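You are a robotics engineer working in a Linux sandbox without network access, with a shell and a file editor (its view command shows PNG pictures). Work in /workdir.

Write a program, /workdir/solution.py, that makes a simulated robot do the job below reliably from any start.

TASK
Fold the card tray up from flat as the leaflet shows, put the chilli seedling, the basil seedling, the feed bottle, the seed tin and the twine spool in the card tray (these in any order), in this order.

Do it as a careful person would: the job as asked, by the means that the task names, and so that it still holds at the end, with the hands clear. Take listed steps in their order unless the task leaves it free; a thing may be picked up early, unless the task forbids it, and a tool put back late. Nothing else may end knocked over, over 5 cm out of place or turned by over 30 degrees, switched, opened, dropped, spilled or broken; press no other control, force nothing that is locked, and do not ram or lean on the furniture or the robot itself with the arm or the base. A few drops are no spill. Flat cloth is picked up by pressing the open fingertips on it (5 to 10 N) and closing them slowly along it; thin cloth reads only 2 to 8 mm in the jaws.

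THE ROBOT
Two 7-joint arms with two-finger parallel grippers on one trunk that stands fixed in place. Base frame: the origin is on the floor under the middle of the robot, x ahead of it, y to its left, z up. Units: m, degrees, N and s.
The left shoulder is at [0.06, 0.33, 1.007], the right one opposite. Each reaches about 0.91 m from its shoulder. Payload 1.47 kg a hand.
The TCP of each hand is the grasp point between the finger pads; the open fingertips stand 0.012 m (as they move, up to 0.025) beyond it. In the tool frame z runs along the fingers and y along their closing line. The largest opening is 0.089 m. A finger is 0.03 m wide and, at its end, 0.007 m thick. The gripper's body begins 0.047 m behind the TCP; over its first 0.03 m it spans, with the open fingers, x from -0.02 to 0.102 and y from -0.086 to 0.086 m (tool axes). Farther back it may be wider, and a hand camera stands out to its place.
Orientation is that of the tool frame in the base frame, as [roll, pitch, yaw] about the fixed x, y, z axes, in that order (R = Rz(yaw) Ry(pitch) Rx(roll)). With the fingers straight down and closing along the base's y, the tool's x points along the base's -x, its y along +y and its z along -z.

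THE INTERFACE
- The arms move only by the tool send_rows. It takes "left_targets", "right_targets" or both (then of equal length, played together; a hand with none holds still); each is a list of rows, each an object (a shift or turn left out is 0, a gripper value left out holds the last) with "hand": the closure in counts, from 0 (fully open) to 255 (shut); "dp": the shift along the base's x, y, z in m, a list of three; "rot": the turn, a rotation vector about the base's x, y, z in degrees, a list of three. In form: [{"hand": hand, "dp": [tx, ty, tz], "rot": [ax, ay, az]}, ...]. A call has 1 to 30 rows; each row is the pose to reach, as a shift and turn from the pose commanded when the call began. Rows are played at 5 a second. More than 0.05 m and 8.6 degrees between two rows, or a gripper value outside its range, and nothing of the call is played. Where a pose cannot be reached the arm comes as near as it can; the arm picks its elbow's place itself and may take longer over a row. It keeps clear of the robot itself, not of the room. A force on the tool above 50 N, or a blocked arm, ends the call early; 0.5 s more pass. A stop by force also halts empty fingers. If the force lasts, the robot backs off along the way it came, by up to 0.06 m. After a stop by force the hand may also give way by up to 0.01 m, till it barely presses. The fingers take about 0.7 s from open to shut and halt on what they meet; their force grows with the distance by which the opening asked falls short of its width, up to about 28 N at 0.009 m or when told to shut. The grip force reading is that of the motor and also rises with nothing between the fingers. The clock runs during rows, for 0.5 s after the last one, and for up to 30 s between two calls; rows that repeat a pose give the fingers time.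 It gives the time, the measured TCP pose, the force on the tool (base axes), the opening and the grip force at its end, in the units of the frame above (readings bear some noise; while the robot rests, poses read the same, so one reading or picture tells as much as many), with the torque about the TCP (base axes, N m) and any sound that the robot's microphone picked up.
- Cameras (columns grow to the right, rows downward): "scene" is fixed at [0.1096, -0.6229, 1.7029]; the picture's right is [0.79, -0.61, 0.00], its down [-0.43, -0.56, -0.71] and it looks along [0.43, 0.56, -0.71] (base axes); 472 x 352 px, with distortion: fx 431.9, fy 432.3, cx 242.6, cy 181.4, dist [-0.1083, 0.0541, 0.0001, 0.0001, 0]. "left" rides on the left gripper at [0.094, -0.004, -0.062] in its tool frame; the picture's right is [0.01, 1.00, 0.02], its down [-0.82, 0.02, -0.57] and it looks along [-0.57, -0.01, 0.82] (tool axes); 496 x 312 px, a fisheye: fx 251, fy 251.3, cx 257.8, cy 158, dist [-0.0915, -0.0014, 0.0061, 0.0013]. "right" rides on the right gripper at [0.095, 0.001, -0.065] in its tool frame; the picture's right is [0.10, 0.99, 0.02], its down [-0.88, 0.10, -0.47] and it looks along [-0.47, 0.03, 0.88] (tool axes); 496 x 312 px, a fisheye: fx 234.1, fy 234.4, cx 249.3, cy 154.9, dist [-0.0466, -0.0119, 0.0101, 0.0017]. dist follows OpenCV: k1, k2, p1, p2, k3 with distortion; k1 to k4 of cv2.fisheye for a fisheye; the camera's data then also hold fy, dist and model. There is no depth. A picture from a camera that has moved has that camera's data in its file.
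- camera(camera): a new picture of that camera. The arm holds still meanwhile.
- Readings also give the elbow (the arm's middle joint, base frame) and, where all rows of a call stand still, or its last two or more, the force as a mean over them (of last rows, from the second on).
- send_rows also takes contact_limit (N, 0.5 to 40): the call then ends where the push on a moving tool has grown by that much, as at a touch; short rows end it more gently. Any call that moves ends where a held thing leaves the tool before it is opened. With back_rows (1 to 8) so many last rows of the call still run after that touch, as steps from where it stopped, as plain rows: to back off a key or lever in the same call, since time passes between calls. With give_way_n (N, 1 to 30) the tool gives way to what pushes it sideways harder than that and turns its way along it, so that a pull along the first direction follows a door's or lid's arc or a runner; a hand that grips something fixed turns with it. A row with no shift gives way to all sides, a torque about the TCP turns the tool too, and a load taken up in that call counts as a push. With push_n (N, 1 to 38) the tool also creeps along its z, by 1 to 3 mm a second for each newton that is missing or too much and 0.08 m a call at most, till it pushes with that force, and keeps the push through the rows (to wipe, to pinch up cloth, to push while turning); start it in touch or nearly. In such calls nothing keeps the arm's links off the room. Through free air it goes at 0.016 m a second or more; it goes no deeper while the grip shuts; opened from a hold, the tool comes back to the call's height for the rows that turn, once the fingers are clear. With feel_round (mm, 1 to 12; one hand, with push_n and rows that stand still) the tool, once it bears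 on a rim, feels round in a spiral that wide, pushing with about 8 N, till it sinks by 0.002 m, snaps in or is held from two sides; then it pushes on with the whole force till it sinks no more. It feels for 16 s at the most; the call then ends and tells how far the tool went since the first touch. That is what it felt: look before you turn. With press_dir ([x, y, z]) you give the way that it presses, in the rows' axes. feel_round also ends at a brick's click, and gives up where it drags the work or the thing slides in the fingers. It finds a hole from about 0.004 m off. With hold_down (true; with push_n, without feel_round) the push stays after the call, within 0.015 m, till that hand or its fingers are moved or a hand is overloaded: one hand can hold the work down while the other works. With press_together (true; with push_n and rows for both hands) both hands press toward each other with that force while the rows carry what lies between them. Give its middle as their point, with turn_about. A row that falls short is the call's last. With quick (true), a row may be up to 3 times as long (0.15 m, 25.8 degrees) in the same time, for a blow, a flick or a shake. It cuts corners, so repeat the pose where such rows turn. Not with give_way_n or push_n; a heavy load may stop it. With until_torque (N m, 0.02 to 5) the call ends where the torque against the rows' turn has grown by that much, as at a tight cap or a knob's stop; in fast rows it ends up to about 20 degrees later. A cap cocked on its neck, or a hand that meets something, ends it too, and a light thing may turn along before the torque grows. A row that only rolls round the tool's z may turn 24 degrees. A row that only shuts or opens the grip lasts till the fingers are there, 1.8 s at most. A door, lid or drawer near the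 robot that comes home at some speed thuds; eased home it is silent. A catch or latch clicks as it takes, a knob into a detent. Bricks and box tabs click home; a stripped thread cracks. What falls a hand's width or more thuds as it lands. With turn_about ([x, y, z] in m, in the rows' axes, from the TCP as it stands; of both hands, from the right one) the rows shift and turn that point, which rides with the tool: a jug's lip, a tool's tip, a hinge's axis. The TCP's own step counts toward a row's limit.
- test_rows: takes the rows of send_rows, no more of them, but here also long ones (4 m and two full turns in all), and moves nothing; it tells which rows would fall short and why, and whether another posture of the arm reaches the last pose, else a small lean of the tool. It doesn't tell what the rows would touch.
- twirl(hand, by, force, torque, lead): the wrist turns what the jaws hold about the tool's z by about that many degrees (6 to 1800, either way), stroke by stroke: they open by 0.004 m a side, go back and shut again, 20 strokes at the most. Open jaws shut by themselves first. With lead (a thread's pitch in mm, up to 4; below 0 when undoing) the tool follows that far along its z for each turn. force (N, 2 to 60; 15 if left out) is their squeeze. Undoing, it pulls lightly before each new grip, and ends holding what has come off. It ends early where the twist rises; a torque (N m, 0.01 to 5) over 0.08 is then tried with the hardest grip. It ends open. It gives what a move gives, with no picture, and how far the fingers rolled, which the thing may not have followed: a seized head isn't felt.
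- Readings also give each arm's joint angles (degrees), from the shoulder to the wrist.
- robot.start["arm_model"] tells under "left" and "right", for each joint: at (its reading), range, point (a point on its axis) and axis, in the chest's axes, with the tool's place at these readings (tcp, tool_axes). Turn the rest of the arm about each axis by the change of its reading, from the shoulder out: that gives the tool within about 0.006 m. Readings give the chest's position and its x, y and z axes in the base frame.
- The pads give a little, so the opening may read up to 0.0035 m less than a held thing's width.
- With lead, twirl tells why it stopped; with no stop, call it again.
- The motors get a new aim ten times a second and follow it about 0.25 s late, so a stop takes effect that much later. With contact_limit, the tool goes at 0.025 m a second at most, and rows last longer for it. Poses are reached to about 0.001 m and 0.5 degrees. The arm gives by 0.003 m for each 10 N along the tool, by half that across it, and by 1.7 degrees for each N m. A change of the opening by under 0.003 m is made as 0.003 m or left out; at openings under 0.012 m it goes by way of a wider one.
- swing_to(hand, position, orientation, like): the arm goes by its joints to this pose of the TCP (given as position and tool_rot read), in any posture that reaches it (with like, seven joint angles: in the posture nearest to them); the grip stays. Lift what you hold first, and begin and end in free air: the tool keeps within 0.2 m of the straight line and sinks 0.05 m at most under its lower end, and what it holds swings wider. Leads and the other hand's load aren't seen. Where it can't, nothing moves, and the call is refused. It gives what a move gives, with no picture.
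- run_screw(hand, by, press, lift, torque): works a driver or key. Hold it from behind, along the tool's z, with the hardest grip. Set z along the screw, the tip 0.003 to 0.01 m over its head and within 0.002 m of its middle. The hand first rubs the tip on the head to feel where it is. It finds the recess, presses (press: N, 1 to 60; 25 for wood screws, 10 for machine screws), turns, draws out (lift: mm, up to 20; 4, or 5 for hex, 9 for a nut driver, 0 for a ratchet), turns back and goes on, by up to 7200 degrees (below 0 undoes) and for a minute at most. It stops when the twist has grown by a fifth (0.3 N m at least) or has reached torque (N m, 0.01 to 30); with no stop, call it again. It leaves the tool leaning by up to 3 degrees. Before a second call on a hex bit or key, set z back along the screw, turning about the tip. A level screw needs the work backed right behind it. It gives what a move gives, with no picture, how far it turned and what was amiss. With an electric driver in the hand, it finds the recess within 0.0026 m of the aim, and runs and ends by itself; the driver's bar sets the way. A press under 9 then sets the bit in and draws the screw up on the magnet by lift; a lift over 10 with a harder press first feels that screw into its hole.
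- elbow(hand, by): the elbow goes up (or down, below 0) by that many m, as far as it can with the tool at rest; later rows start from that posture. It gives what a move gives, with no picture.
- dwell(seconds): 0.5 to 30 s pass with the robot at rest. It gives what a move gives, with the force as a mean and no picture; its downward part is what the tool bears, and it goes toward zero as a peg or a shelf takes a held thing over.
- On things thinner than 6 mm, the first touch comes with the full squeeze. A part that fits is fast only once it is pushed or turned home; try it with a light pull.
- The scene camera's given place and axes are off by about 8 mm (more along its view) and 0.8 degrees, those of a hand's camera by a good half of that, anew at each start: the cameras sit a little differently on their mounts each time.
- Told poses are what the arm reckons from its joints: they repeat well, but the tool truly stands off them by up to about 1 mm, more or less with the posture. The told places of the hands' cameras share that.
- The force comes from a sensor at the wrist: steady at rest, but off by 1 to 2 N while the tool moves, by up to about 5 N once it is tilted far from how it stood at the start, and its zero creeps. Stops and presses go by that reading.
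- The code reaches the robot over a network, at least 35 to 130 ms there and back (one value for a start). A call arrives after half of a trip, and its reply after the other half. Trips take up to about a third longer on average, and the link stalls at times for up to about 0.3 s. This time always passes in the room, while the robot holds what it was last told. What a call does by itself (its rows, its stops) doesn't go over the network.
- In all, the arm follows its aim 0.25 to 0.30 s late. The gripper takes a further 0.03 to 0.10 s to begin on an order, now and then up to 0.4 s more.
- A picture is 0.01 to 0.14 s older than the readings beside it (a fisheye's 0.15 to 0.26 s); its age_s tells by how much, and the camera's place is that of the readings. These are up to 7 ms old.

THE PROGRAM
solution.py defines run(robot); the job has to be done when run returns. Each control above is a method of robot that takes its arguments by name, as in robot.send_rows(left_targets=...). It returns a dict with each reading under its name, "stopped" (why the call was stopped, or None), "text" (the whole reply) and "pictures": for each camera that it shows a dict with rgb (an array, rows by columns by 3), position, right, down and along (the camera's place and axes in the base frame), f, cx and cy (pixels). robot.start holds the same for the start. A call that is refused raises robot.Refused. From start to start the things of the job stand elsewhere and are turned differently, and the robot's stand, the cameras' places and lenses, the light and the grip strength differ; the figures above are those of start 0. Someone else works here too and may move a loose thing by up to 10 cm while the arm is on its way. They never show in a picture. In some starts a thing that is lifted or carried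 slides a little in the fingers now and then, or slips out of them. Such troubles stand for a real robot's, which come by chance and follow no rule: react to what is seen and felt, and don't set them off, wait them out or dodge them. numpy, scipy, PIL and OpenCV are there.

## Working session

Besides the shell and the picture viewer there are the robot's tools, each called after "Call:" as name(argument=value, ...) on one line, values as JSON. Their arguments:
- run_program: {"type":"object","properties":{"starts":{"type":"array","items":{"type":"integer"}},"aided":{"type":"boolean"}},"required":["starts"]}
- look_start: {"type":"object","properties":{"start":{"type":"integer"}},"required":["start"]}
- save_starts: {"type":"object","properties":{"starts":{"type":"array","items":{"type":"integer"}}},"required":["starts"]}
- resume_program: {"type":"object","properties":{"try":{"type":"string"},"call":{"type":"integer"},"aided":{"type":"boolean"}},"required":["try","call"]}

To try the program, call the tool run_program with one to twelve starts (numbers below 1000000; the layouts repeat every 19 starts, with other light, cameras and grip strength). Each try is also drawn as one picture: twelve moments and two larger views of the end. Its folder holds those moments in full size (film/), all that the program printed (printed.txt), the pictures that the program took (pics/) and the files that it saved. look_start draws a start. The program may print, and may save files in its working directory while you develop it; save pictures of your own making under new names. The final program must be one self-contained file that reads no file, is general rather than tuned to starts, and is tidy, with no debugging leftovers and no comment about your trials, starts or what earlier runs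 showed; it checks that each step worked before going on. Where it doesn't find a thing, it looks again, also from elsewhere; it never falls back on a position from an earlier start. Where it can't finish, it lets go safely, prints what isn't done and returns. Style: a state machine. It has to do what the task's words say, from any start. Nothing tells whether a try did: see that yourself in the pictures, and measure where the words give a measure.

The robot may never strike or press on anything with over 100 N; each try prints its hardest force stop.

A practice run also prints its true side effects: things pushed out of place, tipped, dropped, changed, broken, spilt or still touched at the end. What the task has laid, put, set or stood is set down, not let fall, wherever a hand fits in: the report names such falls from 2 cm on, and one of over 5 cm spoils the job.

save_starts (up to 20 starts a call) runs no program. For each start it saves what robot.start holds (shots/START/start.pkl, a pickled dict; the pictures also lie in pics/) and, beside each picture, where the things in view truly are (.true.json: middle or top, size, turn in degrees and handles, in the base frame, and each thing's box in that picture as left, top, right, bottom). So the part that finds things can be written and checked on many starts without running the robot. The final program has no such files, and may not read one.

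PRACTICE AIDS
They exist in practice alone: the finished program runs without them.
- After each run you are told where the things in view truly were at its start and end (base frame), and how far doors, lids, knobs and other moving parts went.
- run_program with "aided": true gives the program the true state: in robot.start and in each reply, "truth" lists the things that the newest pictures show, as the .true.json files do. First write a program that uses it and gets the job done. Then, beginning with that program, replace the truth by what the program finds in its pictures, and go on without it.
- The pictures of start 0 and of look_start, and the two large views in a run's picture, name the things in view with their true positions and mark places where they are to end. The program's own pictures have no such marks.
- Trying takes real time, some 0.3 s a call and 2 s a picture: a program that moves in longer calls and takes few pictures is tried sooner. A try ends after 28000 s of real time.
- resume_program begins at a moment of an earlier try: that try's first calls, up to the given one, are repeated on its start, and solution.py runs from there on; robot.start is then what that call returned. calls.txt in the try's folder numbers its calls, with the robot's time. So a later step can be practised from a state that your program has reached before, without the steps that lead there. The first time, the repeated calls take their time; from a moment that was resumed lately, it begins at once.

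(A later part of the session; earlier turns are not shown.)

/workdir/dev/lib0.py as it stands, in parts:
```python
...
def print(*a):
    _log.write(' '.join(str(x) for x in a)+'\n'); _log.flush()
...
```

```bash
cd /workdir && cat src/70_job.py; grep -n "optimize" solution.py
```

```text
# ---------------------------------------------------------------- the state machine

# Working places for the tray's middle: how far behind the mat's front edge, and how far from the nearest thing.
WALLS_PLACE, RIGHT_END_PLACE, PACKING_PLACE = (0.14, 0.28), (0.11, 0.355), (0.1, 0.195)


class State(enum.Enum):
    FIND_BLANK = "finding the blank"
    MEASURE = "measuring the blank"
    FIND_TRAY = "finding the tray again"
    FIND_THINGS = "finding the things"
    SLIDE = "sliding the tray into reach"
    SWIVEL = "turning the tray square"
    HOLD = "holding the tray down"
    LIFT_WALL = "lifting a long wall"
    CREASE_WALL = "creasing a long wall"
    FOLD_EAR = "folding an ear in"
    SQUARE_WALL = "setting a long wall upright"
    LIFT_FLAP = "lifting an inner wall"
    RAISE_END = "raising an end wall"
    ROLL_END = "rolling an inner wall in"
    LOCK_END = "pressing the tabs home"
    PICK = "picking a thing up"
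    STAND_UP = "standing a toppled thing up"
    PUT = "putting a thing in the tray"
    PUT_BACK = "putting a thing back"
    DONE = "done"


# These come again for one step after another, so their tries are counted afresh for each.
PREPARATIONS = (State.FIND_TRAY, State.SLIDE, State.SWIVEL, State.HOLD)
MOST_TRIES = 8


def end_shapes(end, outers, bends):
    """Crease angles of an end, from its outer wall's angle and the whole bend of the two creases beyond."""
    return [{("outer", end): outer, ("top", end): min(bend, 10 + bend / 2, 88), ("inner", end): bend - min(bend, 10 + bend / 2, 88)}
            for outer in outers for bend in bends]


class Job:
    """Each state is a method that does one step, looks at what came of it and returns the next state with its arguments."""

    def __init__(self, robot):
        self.rig, self.tray = Rig(robot), Tray(table=0.74)
        self.eyes, self.folder = Eyes(self.rig), Folder(self.rig, self.tray)
        self.packer = Packer(self.rig, self.eyes, self.tray)
        self.mat_edge, self.mat_yaw, self.nearest_thing = None, 0.0, 0.0
        self.locked, self.place, self.flap_lifted = set(), None, False
        self.loose, self.in_hand, self.count = [], None, 0
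        self.contents = []  # what was last seen or set in the tray, in the tray's own frame
        self.visits = collections.Counter()
        self.mishaps = Trouble, robot.Refused, ValueError  # the last where a picture shows too little to fit anything to

    def run(self, step=(State.FIND_BLANK,)):
        while step[0] is not State.DONE and self.visits[step] < MOST_TRIES:
            if step[0] not in PREPARATIONS:
                self.visits = collections.Counter({key: n for key, n in self.visits.items() if key[0] not in PREPARATIONS})
            self.visits[step] += 1
            try:
                step = getattr(self, step[0].name.lower())(*step[1:])
            except self.mishaps as trouble:
                print(f"While {step[0].value}: {trouble}")
                step = self.recover(step)
        self.finish(step[0])

    def recover(self, step):
        """Get the hands out of the way and choose the state that looks afresh."""
        self.hands_clear()
        if step[0] in (State.FIND_BLANK, State.MEASURE):
            return (State.FIND_BLANK,)
        if step[0] in (State.FIND_THINGS, State.PICK, State.STAND_UP):
            return self.next_move() if self.locked else step
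        return (State.FIND_TRAY,)

    def hands_clear(self):
        """Let go of any card and draw both hands back, the one that holds the tray down last."""
        for arm in sorted((self.rig.left, self.rig.right), key=lambda arm: arm.force()[2]):
            with contextlib.suppress(*self.mishaps):
                if arm.read("width") > arm.opening + 0.0015 and not arm.carrying:
                    arm.go(width=arm.read("width") + 0.02)
                self.folder.stand_back(arm.end)

    def finish(self, state):
        if self.rig.right.carrying:
            self.put_back(self.count)
        self.hands_clear()
        if state is not State.DONE:
            print(f"Gave up while {state.value}.")
        print("The tray is folded." if len(self.locked) == 2 else "Not done: the tray is not fully folded.")
        for kind in KINDS:
            standing = sum(thing.kind is kind and thing.heading is None and thing.match > 0 for thing in self.contents)
            verdict = "Done" if standing >= kind.count else "Not done"
            print(f"{verdict}: {kind.name}, {standing} of {kind.count} seen standing in the tray.")

    # ---- what comes next

    def rolled(self, end):
        return self.tray["outer", end] > 78 and self.tray["top", end] + self.tray["inner", end] > 150

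    def ajar(self, end):
        return bool(self.tray["outer", end] > 15 and not self.rolled(end))

    def next_fold(self):
        """The first step of the leaflet that the tray still lacks."""
        tray = self.tray
        for side in BOTH:
            if max(tray["ear", side, end] for end in BOTH) < 45 and tray["wall", side] < 66:
                return State.LIFT_WALL if tray["wall", side] < 24 else State.CREASE_WALL, side
        for end, side in itertools.product((1, -1), BOTH):
            if tray["ear", side, end] < 70:
                return State.FOLD_EAR, side, end
        end = 1 if -1 in self.locked else -1
        if self.rolled(end):
            return State.LOCK_END, end
        for side in BOTH:
            if self.visits[State.SQUARE_WALL, side, end] < self.visits[State.ROLL_END, end] + (end < 0):
                return State.SQUARE_WALL, side, end
        if self.ajar(end):
            return State.ROLL_END, end
        return State.RAISE_END if self.flap_lifted else State.LIFT_FLAP, end

    def next_move(self):
        """What packing needs next. Where a thing is hard to find or to grip, the tray is drawn out of the way."""
        if not self.rig.right.carrying:
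            step = State.FIND_THINGS, self.count
            return self.misplaced(WALLS_PLACE if self.visits[step] > 1 else PACKING_PLACE) or step
        if self.in_hand.heading is not None:
            return State.STAND_UP, self.count
        return self.misplaced(PACKING_PLACE) or (State.PUT, self.count)

    def next_step(self):
        """The next fold or pick, or first what it needs: the tray in the right place and a hand holding it."""
        if len(self.locked) == 2:
            return self.next_move()
        step = self.next_fold()
        if step[0] is State.LOCK_END:
            return self.misplaced(self.place_for(step)) or step
        holder, side = (-1, step[1]) if step[0] in (State.LIFT_WALL, State.CREASE_WALL) else (-step[-1], 0)
        return self.misplaced(self.place_for(step)) or (step if self.folder.holds(holder, side) else (State.HOLD, holder, side))

    def place_for(self, step):
        """The right end needs more room while it lies flat. It is finished there if the right arm reaches it."""
        if step in ((State.LIFT_FLAP, -1), (State.RAISE_END, -1)):
            return RIGHT_END_PLACE
        in_reach = self.rig.right.model.reaches(self.tray.at(0, 0.02 - self.tray["length"] / 2), upright(0), 0.03)
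        return self.place if self.place and in_reach and step[0] in (State.ROLL_END, State.LOCK_END) else WALLS_PLACE

    def way_to(self, place):
        """The shift that brings the right hand's hold on the tray to where it belongs at a working place."""
        depth, gap = place
        ahead, left, _ = turn(Z, self.mat_yaw).T
        goal = self.by_mat(depth, self.nearest_thing + gap)
        goal += ahead * np.clip(0.43 - goal[0], 0, 0.175 - depth)
        return (goal - self.folder.hold_place() * left - self.tray.at(0, -self.folder.hold_place())) * [1, 1, 0]

    def misplaced(self, place):
        """The step that the tray needs to lie at a working place; once it has been there, it may drift a little."""
        tray, settled = self.tray, place == self.place
        if np.linalg.norm(self.way_to(place)) > (0.028 if settled else 0.014 + 0.003 * self.visits[State.SLIDE, place]):
            return State.SLIDE, place
        askew = 14 if settled or tray["wall", -1] > 10 else 5 + 1.5 * self.visits[State.SWIVEL,]
        if abs(tray["yaw"] - self.mat_yaw) > askew and tray["outer", 1] + tray["top", 1] < 10:
            return (State.SWIVEL,)
        self.place = place
        return None

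    def inside(self, thing):
        return (np.abs(self.tray.local(thing.top)[:2]) < self.tray.measures()[:2]).all()

    def note(self, things):
        self.loose = [thing for thing in things if not self.inside(thing)]
        self.contents = [thing._replace(top=self.tray.local(thing.top)) for thing in things if self.inside(thing)]

    def packed(self):
        return [thing._replace(top=self.tray.at(*thing.top)) for thing in self.contents]

    def things(self):
        return self.loose + self.packed()

    def waiting(self):
        """The things still to pack. One that has toppled into the tray is taken out again, if the hand fits."""
        toppled = [thing for thing in self.packed() if thing.heading is not None and self.visits[State.PICK, self.count] < 3]
        return self.loose + [thing for thing in toppled if self.packer.grasp(thing, self.things())[0] >= LEAST_GAP]

    # ---- looking

    def observe(self, end, azimuth, offset=0.12):
        """Look at the tray from over one end, and bring its place and the creases there up to date."""
        tray, before = self.tray, dict(self.tray.values)
        lowest = 60 if self.visits[State.SQUARE_WALL, 1, -1] else 0
        choices = [[{("wall", side): a} for a in range(lowest, 121, 3)] for side in BOTH]
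        if end not in self.locked:
            if self.visits[State.LIFT_FLAP, end]:
                choices.append(end_shapes(end, range(0, 71, 10), (0, 6, 11, 16, 22, 30, 45, 60))
                               + end_shapes(end, range(0, 91, 10), range(80, 181, 20)))
            choices += [[{("ear", side, end): a} for a in range(-60, 151, 5)]
                        for side in BOTH if tray["outer", end] < 20 and tray["wall", side] > 60]
        for retry, (azimuth, height) in enumerate(((azimuth, 0.18), (20, 0.25), (70, 0.3))):
            whole = retry or not offset
            view = self.eyes.look(self.rig.arm(end), tray.at(0, end * offset), self.mat_yaw + end * azimuth, height)
            if whole:
                search_tray(view, tray, 0.14, range(-30, 31, 5))
            for reaches in ((10, 5), (4, 3)):
                fit_tray([view], tray, self.unknowns(end, whole), reaches=reaches)
                for shapes in choices:
                    choose_shape([view], tray, shapes)
                if self.ajar(end) and not whole:
                    tray["y"] = before["y"]
            if fit_tray([view], tray, self.unknowns(end, whole), reaches=(8,) * self.ajar(end) + (4, 3)) > 0.7:
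                return
            tray.values.update(before)
        raise Trouble("the tray does not look as it should")

    def unknowns(self, end, whole):
        """What a view from over an end can tell. An end wall that stands ajar hides where the floor ends."""
        creases = tuple((crease, each) for each in BOTH if self.ajar(each) for crease in ("outer", "top", "inner"))
        return (PLACE if whole or not self.ajar(end) else ("x", "yaw")) + creases

    def find_blank(self):
        tray, left = self.tray, self.rig.left
        if self.visits[State.FIND_BLANK,] == 1:
            left.swing(np.array([0.45, 0.28, 1.04]), upright(90))
            self.rig.right.swing(np.array([0.42, -0.25, 1.0]), upright(-90))
        for x, y, azimuth in ((0.45, 0.22, 90), (0.55, 0.2, 0), (0.45, 0.05, 60), (0.45, 0.38, 30)):
            tray.values.update(Tray(tray["z"]).values, x=x + 0.05, y=y)
            view = self.eyes.look(left, np.array([x, y, tray["z"]]), azimuth, 0.3)
            if (search_tray(view, tray, 0.3, range(-84, 91, 6), (0.95, 1.05)) > 0.25
                    and fit_tray([view], tray, PLACE + SIZE, [view.mount], (14, 8, 4, 3)) > 0.7):
                return (State.MEASURE,)
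            view.mount[:] = 0
        raise Trouble("the blank is not to be seen")

    def measure(self):
        """Feel the table's height, then fit the blank's size and both cameras' mounts to views from all round."""
        tray, views = self.tray, []
        tray["z"] = self.folder.land(self.rig.left, tray.at(), upright(45), tolerance=0.025)
        for end in (1, -1):
            self.folder.stand_back(-end)
            looks = [(0.1, -80, 0.2), (0.08, 0, 0.15), (0.1, 90, 0.18)] + [(-0.03, 90, 0.3), (0, 0, 0.28)] * (end > 0)
            views += [self.eyes.look(self.rig.arm(end), tray.at() + end * y * Y, end * azimuth, height)
                      for y, azimuth, height in looks]
        if fit_tray(views, tray, PLACE + SIZE, list(self.eyes.mounts.values()), (18, 12, 8, 4, 3)) < 0.85:
            raise Trouble("the views of the blank do not agree")
        self.mat_edge, self.mat_yaw = find_mat(views[3:5], tray)
        return State.FIND_THINGS, None

    def find_tray(self):
        self.hands_clear()
        for end in (1, -1)[:1 if self.locked else 2]:
            self.observe(end, 0, offset=0.06 * (end not in self.locked))
            self.folder.stand_back(end)
        return self.next_step()

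    def look_round(self, centre):
        ahead = turn(Z, self.mat_yaw)[:, 0]
        return [self.eyes.look(self.rig.right, centre + x * ahead, self.mat_yaw + azimuth, 0.21)
                for x, azimuth in ((0.05, -90), (0, 0), (-0.05, 90))]

    def by_mat(self, depth, left):
        """A place on the table, behind and to the left of the middle of the mat's front edge."""
        return self.mat_edge + turn(Z, self.mat_yaw) @ [depth, left, 0]

    def with_toppled(self, things, surveys):
        """Look closely wherever a missing thing seems to lie on its side, and add those that do."""
        def lacks(kind):
            return sum(thing.kind is kind for thing in things) < kind.count

        for kind in filter(lacks, KINDS):
            hints = [hint for views, centre in surveys for hint in find_lying(views, kind, centre, 0.16)]
            known = [thing.top for thing in things]
            for hint in sorted(hints, key=lambda hint: -hint.match):
                if lacks(kind) and len(known) < 9 and all(apart(hint.top, place) > 0.028 for place in known):
                    known.append(hint.top)
                    place = np.r_[hint.top[:2], self.tray["z"]]
                    views = self.look_round(place)
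                    lying = match_lying(views, kind, place, 5)
                    if lying.match > 0.32:
                        lying = toward_leaves(views, lying) if kind is SEEDLING else lying
                        things = distinct(things + [lying._replace(match=0.22)])
        return things

    def find_things(self, count):
        """See that what was set into the tray stands there, and look for the rest."""
        self.folder.stand_back(1)
        tray, packing = self.tray, self.visits[State.PICK, 0]
        things, surveys = [], []
        if packing:
            views = self.look_round(tray.at())
            if fit_tray(views, tray, PLACE, reaches=(10, 6)) < 0.7 and self.visits[State.FIND_THINGS, count] % 2:
                return (State.FIND_TRAY,)
            surveys.append((views, tray.at()))
            standing = [thing for thing in self.packed() if thing.heading is None and stands_in_tray(views, tray, thing)]
            things = distinct([thing._replace(match=max(thing.match, 0.1)) for thing in standing] + find_things(views, tray.at(), 0.16))
        for place in ((0.18, -0.28), (0.18, -0.16), (0.18, -0.4), (0.3, -0.28)):
            if len(things) < 5 or packing and len(surveys) == 1 and count < 5:
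                surveys.append((self.look_round(self.by_mat(*place)), self.by_mat(*place)))
                things = distinct(things + find_things(*surveys[-1], 0.24))
        if packing and len(things) < 5:
            things = distinct(self.with_toppled(things, surveys) + find_crowns(surveys[0][0], tray)
                              + [thing._replace(match=0) for thing in self.packed()])
        self.note(things)
        if not self.waiting():
            if len(things) < 5:
                raise Trouble("not all five things are to be seen")
            return (State.DONE,)
        if len(self.locked) == 2:
            return State.PICK, count
        self.nearest_thing = max((thing.top - self.mat_edge) @ turn(Z, self.mat_yaw)[:, 1] for thing in things)
        return self.next_step()

    # ---- laying the tray out

    def slide(self, place):
        self.place = None
        self.folder.stand_back(-1)
        move = self.folder.tow if len(self.locked) == 2 else self.folder.slide
        move(self.way_to(place))
        self.observe(1, 20, offset=0)
        return self.next_step()

    def swivel(self):
        self.folder.stand_back(1)
        self.folder.swivel(self.mat_yaw - self.tray["yaw"])
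        self.folder.stand_back(-1)
        self.observe(1, 20, offset=0)
        return self.next_step()

    def hold(self, end, side):
        if abs(self.tray.local(self.rig.arm(-end).tip())[1]) < 0.1:
            self.folder.stand_back(-end)
        self.folder.hold(end, side)
        self.observe(-end, 90)
        return self.next_step()

    # ---- folding

    def lift_wall(self, side):
        self.folder.lift_wall(side, 14 if self.visits[State.LIFT_WALL, side] % 2 else 15.5)
        self.tray["wall", side] = 36
        self.observe(1, 90)
        return self.next_step()

    def crease_wall(self, side):
        self.folder.crease_wall(side, 160, 5 * self.visits[State.CREASE_WALL, side])
        self.tray.values.update({("wall", side): 81, ("ear", side, -1): -35, ("ear", side, 1): -35})
        self.observe(1, 90)
        return self.next_step()

    def fold_ear(self, side, end):
        self.folder.crease_ear(side, end, self.visits[State.FOLD_EAR, side, end])
        self.tray["ear", side, end] = 90
        self.observe(end, 90)
        return self.next_step()

    def square_wall(self, side, end):
        self.folder.square_wall(side, end)
        self.tray["wall", side] = 90
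        self.observe(end, 0, offset=0.14)
        return self.next_step()

    def lift_flap(self, end):
        self.flap_lifted = self.folder.lift_flap(end, 9 + self.visits[State.LIFT_FLAP, end])
        self.tray["top", end] = 16 * self.flap_lifted
        self.observe(end, 0, offset=0.14)
        return self.next_step()

    def raise_end(self, end):
        self.flap_lifted = False
        self.folder.raise_end(end)
        self.tray["outer", end] = 40
        self.observe(end, 0, offset=0.14)
        return self.next_step()

    def roll_end(self, end):
        self.rig.clicks = 0
        self.folder.roll_end(end, recrease=self.visits[State.ROLL_END, end] % 2)
        self.tray.values.update(end_shapes(end, [90], [180])[0])
        self.observe(end, 0, offset=0.14)
        return self.next_step()

    def lock_end(self, end):
        """An end is locked once both tabs have clicked. Without that it is pinched and pressed several times more."""
        tries = self.visits[State.LOCK_END, end]
        self.folder.lock_end(end, pinch=tries > 1)
        self.observe(end, 0, offset=0.14)
        if self.rolled(end) and tries + 2 * self.rig.clicks >= 4:
            if self.rig.clicks < 2:
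                print(f"The {self.rig.arm(end).hand} end looks closed, but not both of its tabs were heard to click.")
            self.tray.values.update(end_shapes(end, [90], [180])[0])
            self.locked.add(end)
        return self.next_step()

    # ---- packing

    def watch_tray(self):
        self.eyes.point(self.rig.left, self.tray.at(0, 0.24), self.tray["yaw"] + 90, 0.26)

    def pick(self, count):
        """Of the things with room round them, take toppled ones first, then those for the far end, and the bottle last."""
        def rank(thing):
            haste = 0.003 if thing.heading is not None else {SEEDLING: 0.001, BOTTLE: -0.006}.get(thing.kind, 0)
            return min(self.packer.grasp(thing, self.things())[0], 0.004) + haste

        self.in_hand = max(self.waiting(), key=rank)
        self.watch_tray()
        self.packer.pick(self.in_hand, self.things())
        self.note(besides(self.in_hand, self.things()))
        return self.next_move()

    def spare_spot(self):
        """A place on the bare table, to the right of the things."""
        spots = [self.by_mat(depth, -0.43) for depth in (0.13, 0.07, 0.17)]
        return max(spots, key=lambda spot: min([0.08] + [apart(spot, thing.top) for thing in self.loose]))

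    def stand_up(self, count):
        """Stand the thing beside the others. From there it is picked up as they are."""
        self.packer.stand_up(self.in_hand.kind, self.spare_spot(), self.mat_yaw + np.array([90, 105, 75]))
        return State.FIND_THINGS, count

    def put_back(self, count):
        """Set the held thing down where it came from, or else beside the others. That frees the hand to look again."""
        for place in (self.in_hand.top, self.spare_spot()):
            with contextlib.suppress(*self.mishaps):
                self.packer.put_back(self.in_hand, self.things(), place)
            if not self.rig.right.carrying:
                return State.FIND_THINGS, count
        return self.next_move()

    def put(self, count):
        """Carry the thing over a free place, see that the tray is still under it, and set it down."""
        tray, thing = self.tray, self.in_hand
        place = self.packer.free_place(thing.kind, self.packed())
        if place is None:
            return State.PUT_BACK, count
        tip, rot = place
        self.watch_tray()
        self.packer.carry(thing.kind, tip, rot)
        if self.visits[State.PUT, count] % 2:  # every other try comes straight from a full view of the tray
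            seen = copy.deepcopy(tray)
            if fit_tray([self.eyes.snap(self.rig.left)], seen, PLACE, reaches=(5,)) < 0.7 or apart(seen.at(), tray.at()) > 0.008:
                return (State.FIND_TRAY,)
        thing = thing._replace(top=tray.local(tip + thing.top - self.packer.grip_point(thing)))
        self.contents.append(thing._replace(match=0))  # the place is taken: by this thing, or by whatever stops it
        self.packer.set_down(thing.kind, tip)
        self.contents[-1] = thing._replace(match=1)
        self.count += 1
        return State.FIND_THINGS, self.count


def run(robot):
    Job(robot).run()
12:from scipy import ndimage, optimize
```

```bash
cd /workdir && sed -i 's/^from scipy import ndimage, optimize$/from scipy import ndimage/' src/00_head.py && cat src/[0-8]*.py > solution.py && python3 -c "import solution; print(solution.run)" && md5sum solution.py && cp solution.py final_085.py
```

```text
<function run at 0x7f6e8a1fdbc0>
3a4db795fc710feb6f8fbd157f1e5fca  solution.py
```

Call:
run_program(starts=[70306,72207,74108,76009,77910,79811,81712,83613,85514,87415,89316,91217])

```text
start 70306: the program ran to its end; ended at 1479 s after 757 calls; force stops 0; side effects: none; picture: runs/085_start70306/film.png
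truly, at the start (base frame, m): card tray middle [0.51, 0.192, 0.739], turned -52.0 degrees; chilli seedling middle [0.461, -0.132, 0.783], turned -114.0 degrees; card tray inside top [0.513, 0.194, 0.741], turned -52.0 degrees; basil seedling middle [0.499, -0.217, 0.783], turned -3.0 degrees; feed bottle middle [0.634, -0.126, 0.786], turned 82.0 degrees; seed tin middle [0.552, -0.135, 0.766], turned -23.0 degrees; twine spool middle [0.603, -0.198, 0.769], turned -117.0 degrees; card tray front wall middle [0.434, 0.133, 0.739], turned to 0.0 degrees (shut 90.0, open 0.0); card tray left front ear middle [0.347, 0.247, 0.739], turned to 0.0 degrees (shut 90.0, open 0.0); card tray left outer wall middle [0.421, 0.306, 0.739], turned to 0.0 degrees (shut 90.0, open 0.0); card tray left wall top middle [0.401, 0.331, 0.739], turned to 0.0 degrees (shut 90.0, open 0.0); card tray back wall middle [0.586, 0.251, 0.739], turned to 0.0 degrees (shut 90.0, open 0.0); card tray left inner wall middle [0.383, 0.355, 0.739], turned to 0.0 degrees (shut 90.0, open 0.0); card tray right front ear middle [0.524, 0.02, 0.739], turned to 0.0 degrees (shut 90.0, open 0.0); parts board middle [0.543, -0.175, 0.742], turned -86.0 degrees; card tray left back ear middle [0.496, 0.364, 0.739], turned to 0.0 degrees (shut 90.0, open 0.0)
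truly, at the end (base frame, m): card tray middle [0.426, 0.059, 0.739], turned -73.0 degrees; chilli seedling middle [0.374, 0.104, 0.779], turned -97.0 degrees; card tray inside top [0.43, 0.06, 0.741], turned -73.0 degrees; basil seedling middle [0.444, 0.125, 0.779], turned 30.0 degrees; feed bottle middle [0.425, 0.063, 0.781], turned -171.0 degrees; seed tin middle [0.475, 0.015, 0.761], turned -6.0 degrees; twine spool middle [0.409, -0.005, 0.765], turned -10.0 degrees; card tray right wall top middle [0.46, -0.05, 0.795], turned to 90.0 degrees (shut 90.0, open 0.0); parts board middle [0.543, -0.174, 0.742], turned -86.0 degrees; card tray right outer wall middle [0.461, -0.053, 0.767], turned to 89.5 degrees (shut 90.0, open 0.0); card tray right inner wall middle [0.459, -0.047, 0.768], turned to 89.2 degrees (shut 90.0, open 0.0); card tray front wall middle [0.361, 0.039, 0.767], turned to 89.4 degrees (shut 90.0, open 0.0); card tray left wall top middle [0.392, 0.168, 0.795], turned to 90.1 degrees (shut 90.0, open 0.0); card tray back wall middle [0.491, 0.079, 0.767], turned to 89.4 degrees (shut 90.0, open 0.0); card tray left outer wall middle [0.391, 0.171, 0.767], turned to 89.5 degrees (shut 90.0, open 0.0); card tray left inner wall middle [0.393, 0.165, 0.768], turned to 89.2 degrees (shut 90.0, open 0.0)
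truly, parts that move: card tray front wall turns from 90 (shut) to 0 (open) degrees: 0 at the start, 0 to 160.2 on the way, 89.4 at the end; card tray left front ear turns from 90 (shut) to 0 (open) degrees: 0 at the start, -75.8 to 172 on the way, 89.6 at the end; card tray left outer wall turns from 90 (shut) to 0 (open) degrees: 0 at the start, 0 to 90.4 on the way, 89.5 at the end; card tray left wall top turns from 90 (shut) to 0 (open) degrees: 0 at the start, 0 to 99.1 on the way, 90.1 at the end; card tray back wall turns from 90 (shut) to 0 (open) degrees: 0 at the start, 0 to 159.1 on the way, 89.4 at the end; card tray left inner wall turns from 90 (shut) to 0 (open) degrees: 0 at the start, -2.8 to 108.4 on the way, 89.2 at the end; card tray right front ear turns from 90 (shut) to 0 (open) degrees: 0 at the start, -75.8 to 171.7 on the way, 89.6 at the end; card tray left back ear turns from 90 (shut) to 0 (open) degrees: 0 at the start, -72.2 to 172 on the way, 89.6 at the end
While lifting a long wall: the left arm does not reach far enough
While lifting a long wall: the left arm does not reach far enough
The tray is folded.
Done: seed tin, 1 of 1 seen standing in the tray.
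Done: feed bottle, 1 of 1 seen standing in the tray.
Done: seedling, 2 of 2 seen standing in the tray.
Done: twine spool, 1 of 1 seen standing in the tray.

start 72207: the program ran to its end; ended at 1224 s after 650 calls; force stops 0; side effects: none; picture: runs/085_start72207/film.png
truly, at the start (base frame, m): card tray middle [0.442, 0.23, 0.747], turned -88.0 degrees; chilli seedling middle [0.377, -0.113, 0.79], turned 167.0 degrees; card tray inside top [0.446, 0.23, 0.749], turned -88.0 degrees; basil seedling middle [0.391, -0.175, 0.79], turned 105.0 degrees; feed bottle middle [0.537, -0.118, 0.793], turned -117.0 degrees; seed tin middle [0.449, -0.099, 0.775], turned 19.0 degrees; twine spool middle [0.484, -0.169, 0.777], turned 66.0 degrees; parts board middle [0.448, -0.139, 0.75], turned -94.0 degrees; card tray left outer wall middle [0.438, 0.373, 0.747], turned to 0.0 degrees (shut 90.0, open 0.0); card tray left wall top middle [0.437, 0.405, 0.747], turned to 0.0 degrees (shut 90.0, open 0.0); card tray left back ear middle [0.532, 0.374, 0.747], turned to 0.0 degrees (shut 90.0, open 0.0); card tray back wall middle [0.537, 0.232, 0.747], turned to 0.0 degrees (shut 90.0, open 0.0); card tray left inner wall middle [0.436, 0.435, 0.747], turned to 0.0 degrees (shut 90.0, open 0.0); card tray left front ear middle [0.344, 0.369, 0.747], turned to 0.0 degrees (shut 90.0, open 0.0); card tray front wall middle [0.347, 0.227, 0.747], turned to 0.0 degrees (shut 90.0, open 0.0); card tray right inner wall middle [0.448, 0.024, 0.747], turned to 0.0 degrees (shut 90.0, open 0.0)
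truly, at the end (base frame, m): card tray middle [0.428, 0.096, 0.747], turned -89.0 degrees; chilli seedling middle [0.461, 0.154, 0.785], turned -152.0 degrees; card tray inside top [0.432, 0.096, 0.749], turned -89.0 degrees; basil seedling middle [0.393, 0.152, 0.785], turned 104.0 degrees; feed bottle middle [0.428, 0.099, 0.788], turned -26.0 degrees; seed tin middle [0.462, 0.041, 0.77], turned 20.0 degrees; twine spool middle [0.396, 0.04, 0.771], turned 67.0 degrees; parts board middle [0.448, -0.139, 0.75], turned -94.0 degrees; card tray right wall top middle [0.43, -0.017, 0.803], turned to 89.0 degrees (shut 90.0, open 0.0); card tray right outer wall middle [0.43, -0.02, 0.775], turned to 89.5 degrees (shut 90.0, open 0.0); card tray right inner wall middle [0.43, -0.013, 0.776], turned to 90.3 degrees (shut 90.0, open 0.0); card tray left wall top middle [0.426, 0.208, 0.803], turned to 87.9 degrees (shut 90.0, open 0.0); seed cloth middle [0.64, -0.35, 0.77], its own corners [[0.541, -0.329, 0.76], [0.615, -0.358, 0.747], [0.732, -0.369, 0.747], [0.633, -0.309, 0.784]], 14% lying open; card tray left outer wall middle [0.426, 0.211, 0.775], turned to 89.5 degrees (shut 90.0, open 0.0); card tray left inner wall middle [0.426, 0.204, 0.776], turned to 91.3 degrees (shut 90.0, open 0.0); card tray front wall middle [0.361, 0.094, 0.775], turned to 89.4 degrees (shut 90.0, open 0.0)
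truly, parts that move: card tray left outer wall turns from 90 (shut) to 0 (open) degrees: 0 at the start, 0 to 90.2 on the way, 89.5 at the end; card tray left wall top turns from 90 (shut) to 0 (open) degrees: 0 at the start, 0 to 98.5 on the way, 87.9 at the end; card tray left back ear turns from 90 (shut) to 0 (open) degrees: 0 at the start, -70.7 to 172 on the way, 89.6 at the end; card tray back wall turns from 90 (shut) to 0 (open) degrees: 0 at the start, 0 to 158.6 on the way, 89.4 at the end; card tray left inner wall turns from 90 (shut) to 0 (open) degrees: 0 at the start, -4.9 to 109.1 on the way, 91.3 at the end; card tray left front ear turns from 90 (shut) to 0 (open) degrees: 0 at the start, -77 to 172 on the way, 89.6 at the end; card tray front wall turns from 90 (shut) to 0 (open) degrees: 0 at the start, 0 to 160.5 on the way, 89.4 at the end; card tray right inner wall turns from 90 (shut) to 0 (open) degrees: 0 at the start, -4.5 to 108.9 on the way, 90.3 at the end
The tray is folded.
Done: seed tin, 1 of 1 seen standing in the tray.
Done: feed bottle, 1 of 1 seen standing in the tray.
Done: seedling, 2 of 2 seen standing in the tray.
Done: twine spool, 1 of 1 seen standing in the tray.

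start 74108: the program ran to its end; ended at 1289 s after 706 calls; force stops 0; side effects: none; picture: runs/085_start74108/film.png
truly, at the start (base frame, m): card tray middle [0.506, 0.206, 0.735], turned -90.0 degrees; chilli seedling middle [0.479, -0.139, 0.779], turned 141.0 degrees; card tray inside top [0.51, 0.206, 0.737], turned -90.0 degrees; basil seedling middle [0.512, -0.209, 0.779], turned 135.0 degrees; feed bottle middle [0.617, -0.101, 0.781], turned -22.0 degrees; seed tin middle [0.547, -0.115, 0.762], turned 144.0 degrees; twine spool middle [0.586, -0.198, 0.765], turned -144.0 degrees; card tray front wall middle [0.405, 0.205, 0.735], turned to 0.0 degrees (shut 90.0, open 0.0); parts board middle [0.548, -0.161, 0.738], turned -81.0 degrees; card tray right front ear middle [0.407, 0.071, 0.735], turned to 0.0 degrees (shut 90.0, open 0.0); card tray left front ear middle [0.405, 0.34, 0.735], turned to 0.0 degrees (shut 90.0, open 0.0); card tray right outer wall middle [0.507, 0.073, 0.735], turned to 0.0 degrees (shut 90.0, open 0.0); card tray left outer wall middle [0.505, 0.34, 0.735], turned to 0.0 degrees (shut 90.0, open 0.0); card tray right inner wall middle [0.507, 0.011, 0.735], turned to 0.0 degrees (shut 90.0, open 0.0); card tray right wall top middle [0.507, 0.041, 0.735], turned to 0.0 degrees (shut 90.0, open 0.0); card tray back wall middle [0.607, 0.207, 0.735], turned to 0.0 degrees (shut 90.0, open 0.0)
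truly, at the end (base frame, m): card tray middle [0.433, 0.065, 0.735], turned -83.0 degrees; chilli seedling middle [0.466, 0.118, 0.774], turned 170.0 degrees; card tray inside top [0.437, 0.066, 0.737], turned -83.0 degrees; basil seedling middle [0.388, 0.107, 0.774], turned 142.0 degrees; feed bottle middle [0.432, 0.068, 0.776], turned 76.0 degrees; seed tin middle [0.478, 0.023, 0.756], turned 167.0 degrees; twine spool middle [0.4, 0.014, 0.759], turned -146.0 degrees; card tray right wall top middle [0.446, -0.036, 0.791], turned to 88.4 degrees (shut 90.0, open 0.0); parts board middle [0.548, -0.161, 0.738], turned -81.0 degrees; card tray right outer wall middle [0.446, -0.039, 0.763], turned to 89.5 degrees (shut 90.0, open 0.0); card tray right inner wall middle [0.445, -0.032, 0.764], turned to 90.8 degrees (shut 90.0, open 0.0); card tray front wall middle [0.36, 0.056, 0.763], turned to 89.4 degrees (shut 90.0, open 0.0); card tray left wall top middle [0.42, 0.167, 0.791], turned to 90.1 degrees (shut 90.0, open 0.0); card tray back wall middle [0.505, 0.075, 0.763], turned to 89.4 degrees (shut 90.0, open 0.0); card tray left outer wall middle [0.419, 0.17, 0.763], turned to 89.5 degrees (shut 90.0, open 0.0); card tray left inner wall middle [0.42, 0.163, 0.764], turned to 89.2 degrees (shut 90.0, open 0.0)
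truly, parts that move: card tray front wall turns from 90 (shut) to 0 (open) degrees: 0 at the start, 0 to 160 on the way, 89.4 at the end; card tray right front ear turns from 90 (shut) to 0 (open) degrees: 0 at the start, -75.4 to 170.9 on the way, 89.6 at the end; card tray left front ear turns from 90 (shut) to 0 (open) degrees: 0 at the start, -75.4 to 172 on the way, 89.6 at the end; card tray right outer wall turns from 90 (shut) to 0 (open) degrees: 0 at the start, 0 to 90.5 on the way, 89.5 at the end; card tray left outer wall turns from 90 (shut) to 0 (open) degrees: 0 at the start, 0 to 90 on the way, 89.5 at the end; card tray right inner wall turns from 90 (shut) to 0 (open) degrees: 0 at the start, -3.7 to 108.9 on the way, 90.8 at the end; card tray right wall top turns from 90 (shut) to 0 (open) degrees: 0 at the start, 0 to 99.3 on the way, 88.4 at the end; card tray back wall turns from 90 (shut) to 0 (open) degrees: 0 at the start, 0 to 159.7 on the way, 89.4 at the end
The tray is folded.
Done: seed tin, 1 of 1 seen standing in the tray.
Done: feed bottle, 1 of 1 seen standing in the tray.
Done: seedling, 2 of 2 seen standing in the tray.
Done: twine spool, 1 of 1 seen standing in the tray.

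start 76009: the program ran to its end; ended at 1379 s after 723 calls; force stops 0; side effects: none; picture: runs/085_start76009/film.png
truly, at the start (base frame, m): card tray middle [0.573, 0.201, 0.745], turned -127.0 degrees; chilli seedling middle [0.494, -0.121, 0.789], turned 0.0 degrees; card tray inside top [0.577, 0.198, 0.746], turned -127.0 degrees; basil seedling middle [0.51, -0.191, 0.789], turned -95.0 degrees; feed bottle middle [0.622, -0.136, 0.79], turned 142.0 degrees; seed tin middle [0.551, -0.135, 0.773], turned -85.0 degrees; twine spool middle [0.582, -0.218, 0.775], turned -76.0 degrees; parts board middle [0.553, -0.166, 0.748], turned -98.0 degrees; card tray right front ear middle [0.405, 0.145, 0.745], turned to 0.0 degrees (shut 90.0, open 0.0); card tray front wall middle [0.492, 0.262, 0.745], turned to 0.0 degrees (shut 90.0, open 0.0); card tray right outer wall middle [0.485, 0.085, 0.745], turned to 0.0 degrees (shut 90.0, open 0.0); card tray right wall top middle [0.466, 0.06, 0.745], turned to 0.0 degrees (shut 90.0, open 0.0); card tray right inner wall middle [0.448, 0.036, 0.745], turned to 0.0 degrees (shut 90.0, open 0.0); card tray right back ear middle [0.565, 0.024, 0.745], turned to 0.0 degrees (shut 90.0, open 0.0); card tray left front ear middle [0.582, 0.378, 0.745], turned to 0.0 degrees (shut 90.0, open 0.0); card tray back wall middle [0.654, 0.139, 0.745], turned to 0.0 degrees (shut 90.0, open 0.0)
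truly, at the end (base frame, m): card tray middle [0.498, 0.084, 0.745], turned -106.0 degrees; chilli seedling middle [0.474, 0.15, 0.783], turned 34.0 degrees; card tray inside top [0.502, 0.083, 0.746], turned -106.0 degrees; basil seedling middle [0.553, 0.127, 0.783], turned -13.0 degrees; feed bottle middle [0.498, 0.088, 0.784], turned -144.0 degrees; seed tin middle [0.519, 0.019, 0.768], turned -86.0 degrees; twine spool middle [0.443, 0.042, 0.769], turned -3.0 degrees; parts board middle [0.553, -0.166, 0.748], turned -98.0 degrees; card tray right wall top middle [0.466, -0.025, 0.801], turned to 86.1 degrees (shut 90.0, open 0.0); card tray right outer wall middle [0.465, -0.028, 0.773], turned to 89.5 degrees (shut 90.0, open 0.0); card tray right inner wall middle [0.467, -0.021, 0.774], turned to 93.1 degrees (shut 90.0, open 0.0); card tray left wall top middle [0.53, 0.194, 0.801], turned to 90.2 degrees (shut 90.0, open 0.0); card tray left outer wall middle [0.531, 0.197, 0.773], turned to 89.5 degrees (shut 90.0, open 0.0); card tray left inner wall middle [0.529, 0.19, 0.773], turned to 89.1 degrees (shut 90.0, open 0.0); seed cloth middle [0.681, -0.402, 0.768], its own corners [[0.588, -0.364, 0.757], [0.655, -0.406, 0.744], [0.769, -0.437, 0.744], [0.682, -0.361, 0.782]], 14% lying open; card tray back wall middle [0.569, 0.064, 0.773], turned to 89.4 degrees (shut 90.0, open 0.0)
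truly, parts that move: card tray right front ear turns from 90 (shut) to 0 (open) degrees: 0 at the start, -72.8 to 171.4 on the way, 89.6 at the end; card tray front wall turns from 90 (shut) to 0 (open) degrees: 0 at the start, 0 to 159.3 on the way, 89.4 at the end; card tray right outer wall turns from 90 (shut) to 0 (open) degrees: 0 at the start, 0 to 90.4 on the way, 89.5 at the end; card tray right wall top turns from 90 (shut) to 0 (open) degrees: 0 at the start, 0 to 99 on the way, 86.1 at the end; card tray right inner wall turns from 90 (shut) to 0 (open) degrees: 0 at the start, -4.1 to 110.3 on the way, 93.1 at the end; card tray right back ear turns from 90 (shut) to 0 (open) degrees: 0 at the start, -71.8 to 167.2 on the way, 89.6 at the end; card tray left front ear turns from 90 (shut) to 0 (open) degrees: 0 at the start, -72.8 to 172 on the way, 89.6 at the end; card tray back wall turns from 90 (shut) to 0 (open) degrees: 0 at the start, 0 to 159 on the way, 89.4 at the end
The tray is folded.
Done: seed tin, 1 of 1 seen standing in the tray.
Done: feed bottle, 1 of 1 seen standing in the tray.
Done: seedling, 2 of 2 seen standing in the tray.
Done: twine spool, 1 of 1 seen standing in the tray.

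start 77910: the program ran to its end; ended at 1403 s after 758 calls; force stops 0; side effects: none; picture: runs/085_start77910/film.png
truly, at the start (base frame, m): card tray middle [0.405, 0.165, 0.741], turned -84.0 degrees; chilli seedling middle [0.342, -0.158, 0.783], turned -104.0 degrees; card tray inside top [0.409, 0.165, 0.743], turned -84.0 degrees; basil seedling middle [0.407, -0.219, 0.783], turned -70.0 degrees; feed bottle middle [0.479, -0.102, 0.785], turned 145.0 degrees; seed tin middle [0.433, -0.132, 0.769], turned -50.0 degrees; twine spool middle [0.489, -0.196, 0.773], turned -172.0 degrees; card tray back wall middle [0.501, 0.176, 0.741], turned to 0.0 degrees (shut 90.0, open 0.0); card tray front wall middle [0.308, 0.154, 0.741], turned to 0.0 degrees (shut 90.0, open 0.0); card tray right outer wall middle [0.421, 0.018, 0.741], turned to 0.0 degrees (shut 90.0, open 0.0); card tray right back ear middle [0.517, 0.029, 0.741], turned to 0.0 degrees (shut 90.0, open 0.0); card tray left outer wall middle [0.388, 0.311, 0.741], turned to 0.0 degrees (shut 90.0, open 0.0); parts board middle [0.425, -0.165, 0.744], turned -76.0 degrees; card tray left back ear middle [0.483, 0.322, 0.741], turned to 0.0 degrees (shut 90.0, open 0.0); card tray right wall top middle [0.425, -0.012, 0.741], turned to 0.0 degrees (shut 90.0, open 0.0); card tray left wall top middle [0.385, 0.342, 0.741], turned to 0.0 degrees (shut 90.0, open 0.0)
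truly, at the end (base frame, m): card tray middle [0.429, 0.094, 0.741], turned -91.0 degrees; chilli seedling middle [0.392, 0.155, 0.778], turned -115.0 degrees; card tray inside top [0.433, 0.094, 0.743], turned -91.0 degrees; basil seedling middle [0.468, 0.153, 0.778], turned -59.0 degrees; feed bottle middle [0.43, 0.096, 0.78], turned -125.0 degrees; seed tin middle [0.465, 0.034, 0.764], turned -51.0 degrees; twine spool middle [0.391, 0.034, 0.768], turned 157.0 degrees; parts board middle [0.425, -0.165, 0.744], turned -76.0 degrees; card tray right wall top middle [0.428, -0.022, 0.797], turned to 85.8 degrees (shut 90.0, open 0.0); card tray right outer wall middle [0.428, -0.026, 0.769], turned to 89.5 degrees (shut 90.0, open 0.0); card tray right inner wall middle [0.428, -0.019, 0.77], turned to 93.4 degrees (shut 90.0, open 0.0); card tray left wall top middle [0.43, 0.21, 0.797], turned to 87.2 degrees (shut 90.0, open 0.0); seed cloth middle [0.624, -0.38, 0.764], its own corners [[0.525, -0.357, 0.754], [0.599, -0.387, 0.741], [0.716, -0.4, 0.741], [0.618, -0.339, 0.778]], 14% lying open; card tray left outer wall middle [0.43, 0.214, 0.769], turned to 89.5 degrees (shut 90.0, open 0.0); card tray left inner wall middle [0.43, 0.207, 0.77], turned to 92.1 degrees (shut 90.0, open 0.0); card tray front wall middle [0.359, 0.095, 0.769], turned to 89.4 degrees (shut 90.0, open 0.0)
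truly, parts that move: card tray back wall turns from 90 (shut) to 0 (open) degrees: 0 at the start, 0 to 158.9 on the way, 89.4 at the end; card tray front wall turns from 90 (shut) to 0 (open) degrees: 0 at the start, 0 to 160.3 on the way, 89.4 at the end; card tray right outer wall turns from 90 (shut) to 0 (open) degrees: 0 at the start, 0 to 90.5 on the way, 89.5 at the end; card tray right back ear turns from 90 (shut) to 0 (open) degrees: 0 at the start, -72.1 to 168.5 on the way, 89.6 at the end; card tray left outer wall turns from 90 (shut) to 0 (open) degrees: 0 at the start, 0 to 90.3 on the way, 89.5 at the end; card tray left back ear turns from 90 (shut) to 0 (open) degrees: 0 at the start, -72.1 to 172 on the way, 89.6 at the end; card tray right wall top turns from 90 (shut) to 0 (open) degrees: 0 at the start, 0 to 99.7 on the way, 85.8 at the end; card tray left wall top turns from 90 (shut) to 0 (open) degrees: 0 at the start, -0.1 to 98.4 on the way, 87.2 at the end
The tray is folded.
Done: seed tin, 1 of 1 seen standing in the tray.
Done: feed bottle, 1 of 1 seen standing in the tray.
Done: seedling, 2 of 2 seen standing in the tray.
Done: twine spool, 1 of 1 seen standing in the tray.

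start 79811: the program ran to its end; ended at 1379 s after 716 calls; force stops 0; side effects: none; picture: runs/085_start79811/film.png
truly, at the start (base frame, m): card tray middle [0.545, 0.212, 0.737], turned -113.0 degrees; chilli seedling middle [0.473, -0.094, 0.779], turned -141.0 degrees; card tray inside top [0.548, 0.211, 0.738], turned -113.0 degrees; basil seedling middle [0.51, -0.156, 0.779], turned -69.0 degrees; feed bottle middle [0.621, -0.106, 0.784], turned 149.0 degrees; seed tin middle [0.547, -0.108, 0.763], turned -37.0 degrees; twine spool middle [0.6, -0.172, 0.768], turned 69.0 degrees; card tray front wall middle [0.46, 0.248, 0.737], turned to 0.0 degrees (shut 90.0, open 0.0); parts board middle [0.547, -0.13, 0.74], turned -91.0 degrees; card tray right front ear middle [0.405, 0.113, 0.737], turned to 0.0 degrees (shut 90.0, open 0.0); card tray left front ear middle [0.518, 0.381, 0.737], turned to 0.0 degrees (shut 90.0, open 0.0); card tray right outer wall middle [0.488, 0.077, 0.737], turned to 0.0 degrees (shut 90.0, open 0.0); card tray back wall middle [0.63, 0.177, 0.737], turned to 0.0 degrees (shut 90.0, open 0.0); card tray left outer wall middle [0.602, 0.347, 0.737], turned to 0.0 degrees (shut 90.0, open 0.0); card tray right inner wall middle [0.465, 0.022, 0.737], turned to 0.0 degrees (shut 90.0, open 0.0); card tray right wall top middle [0.476, 0.049, 0.737], turned to 0.0 degrees (shut 90.0, open 0.0)
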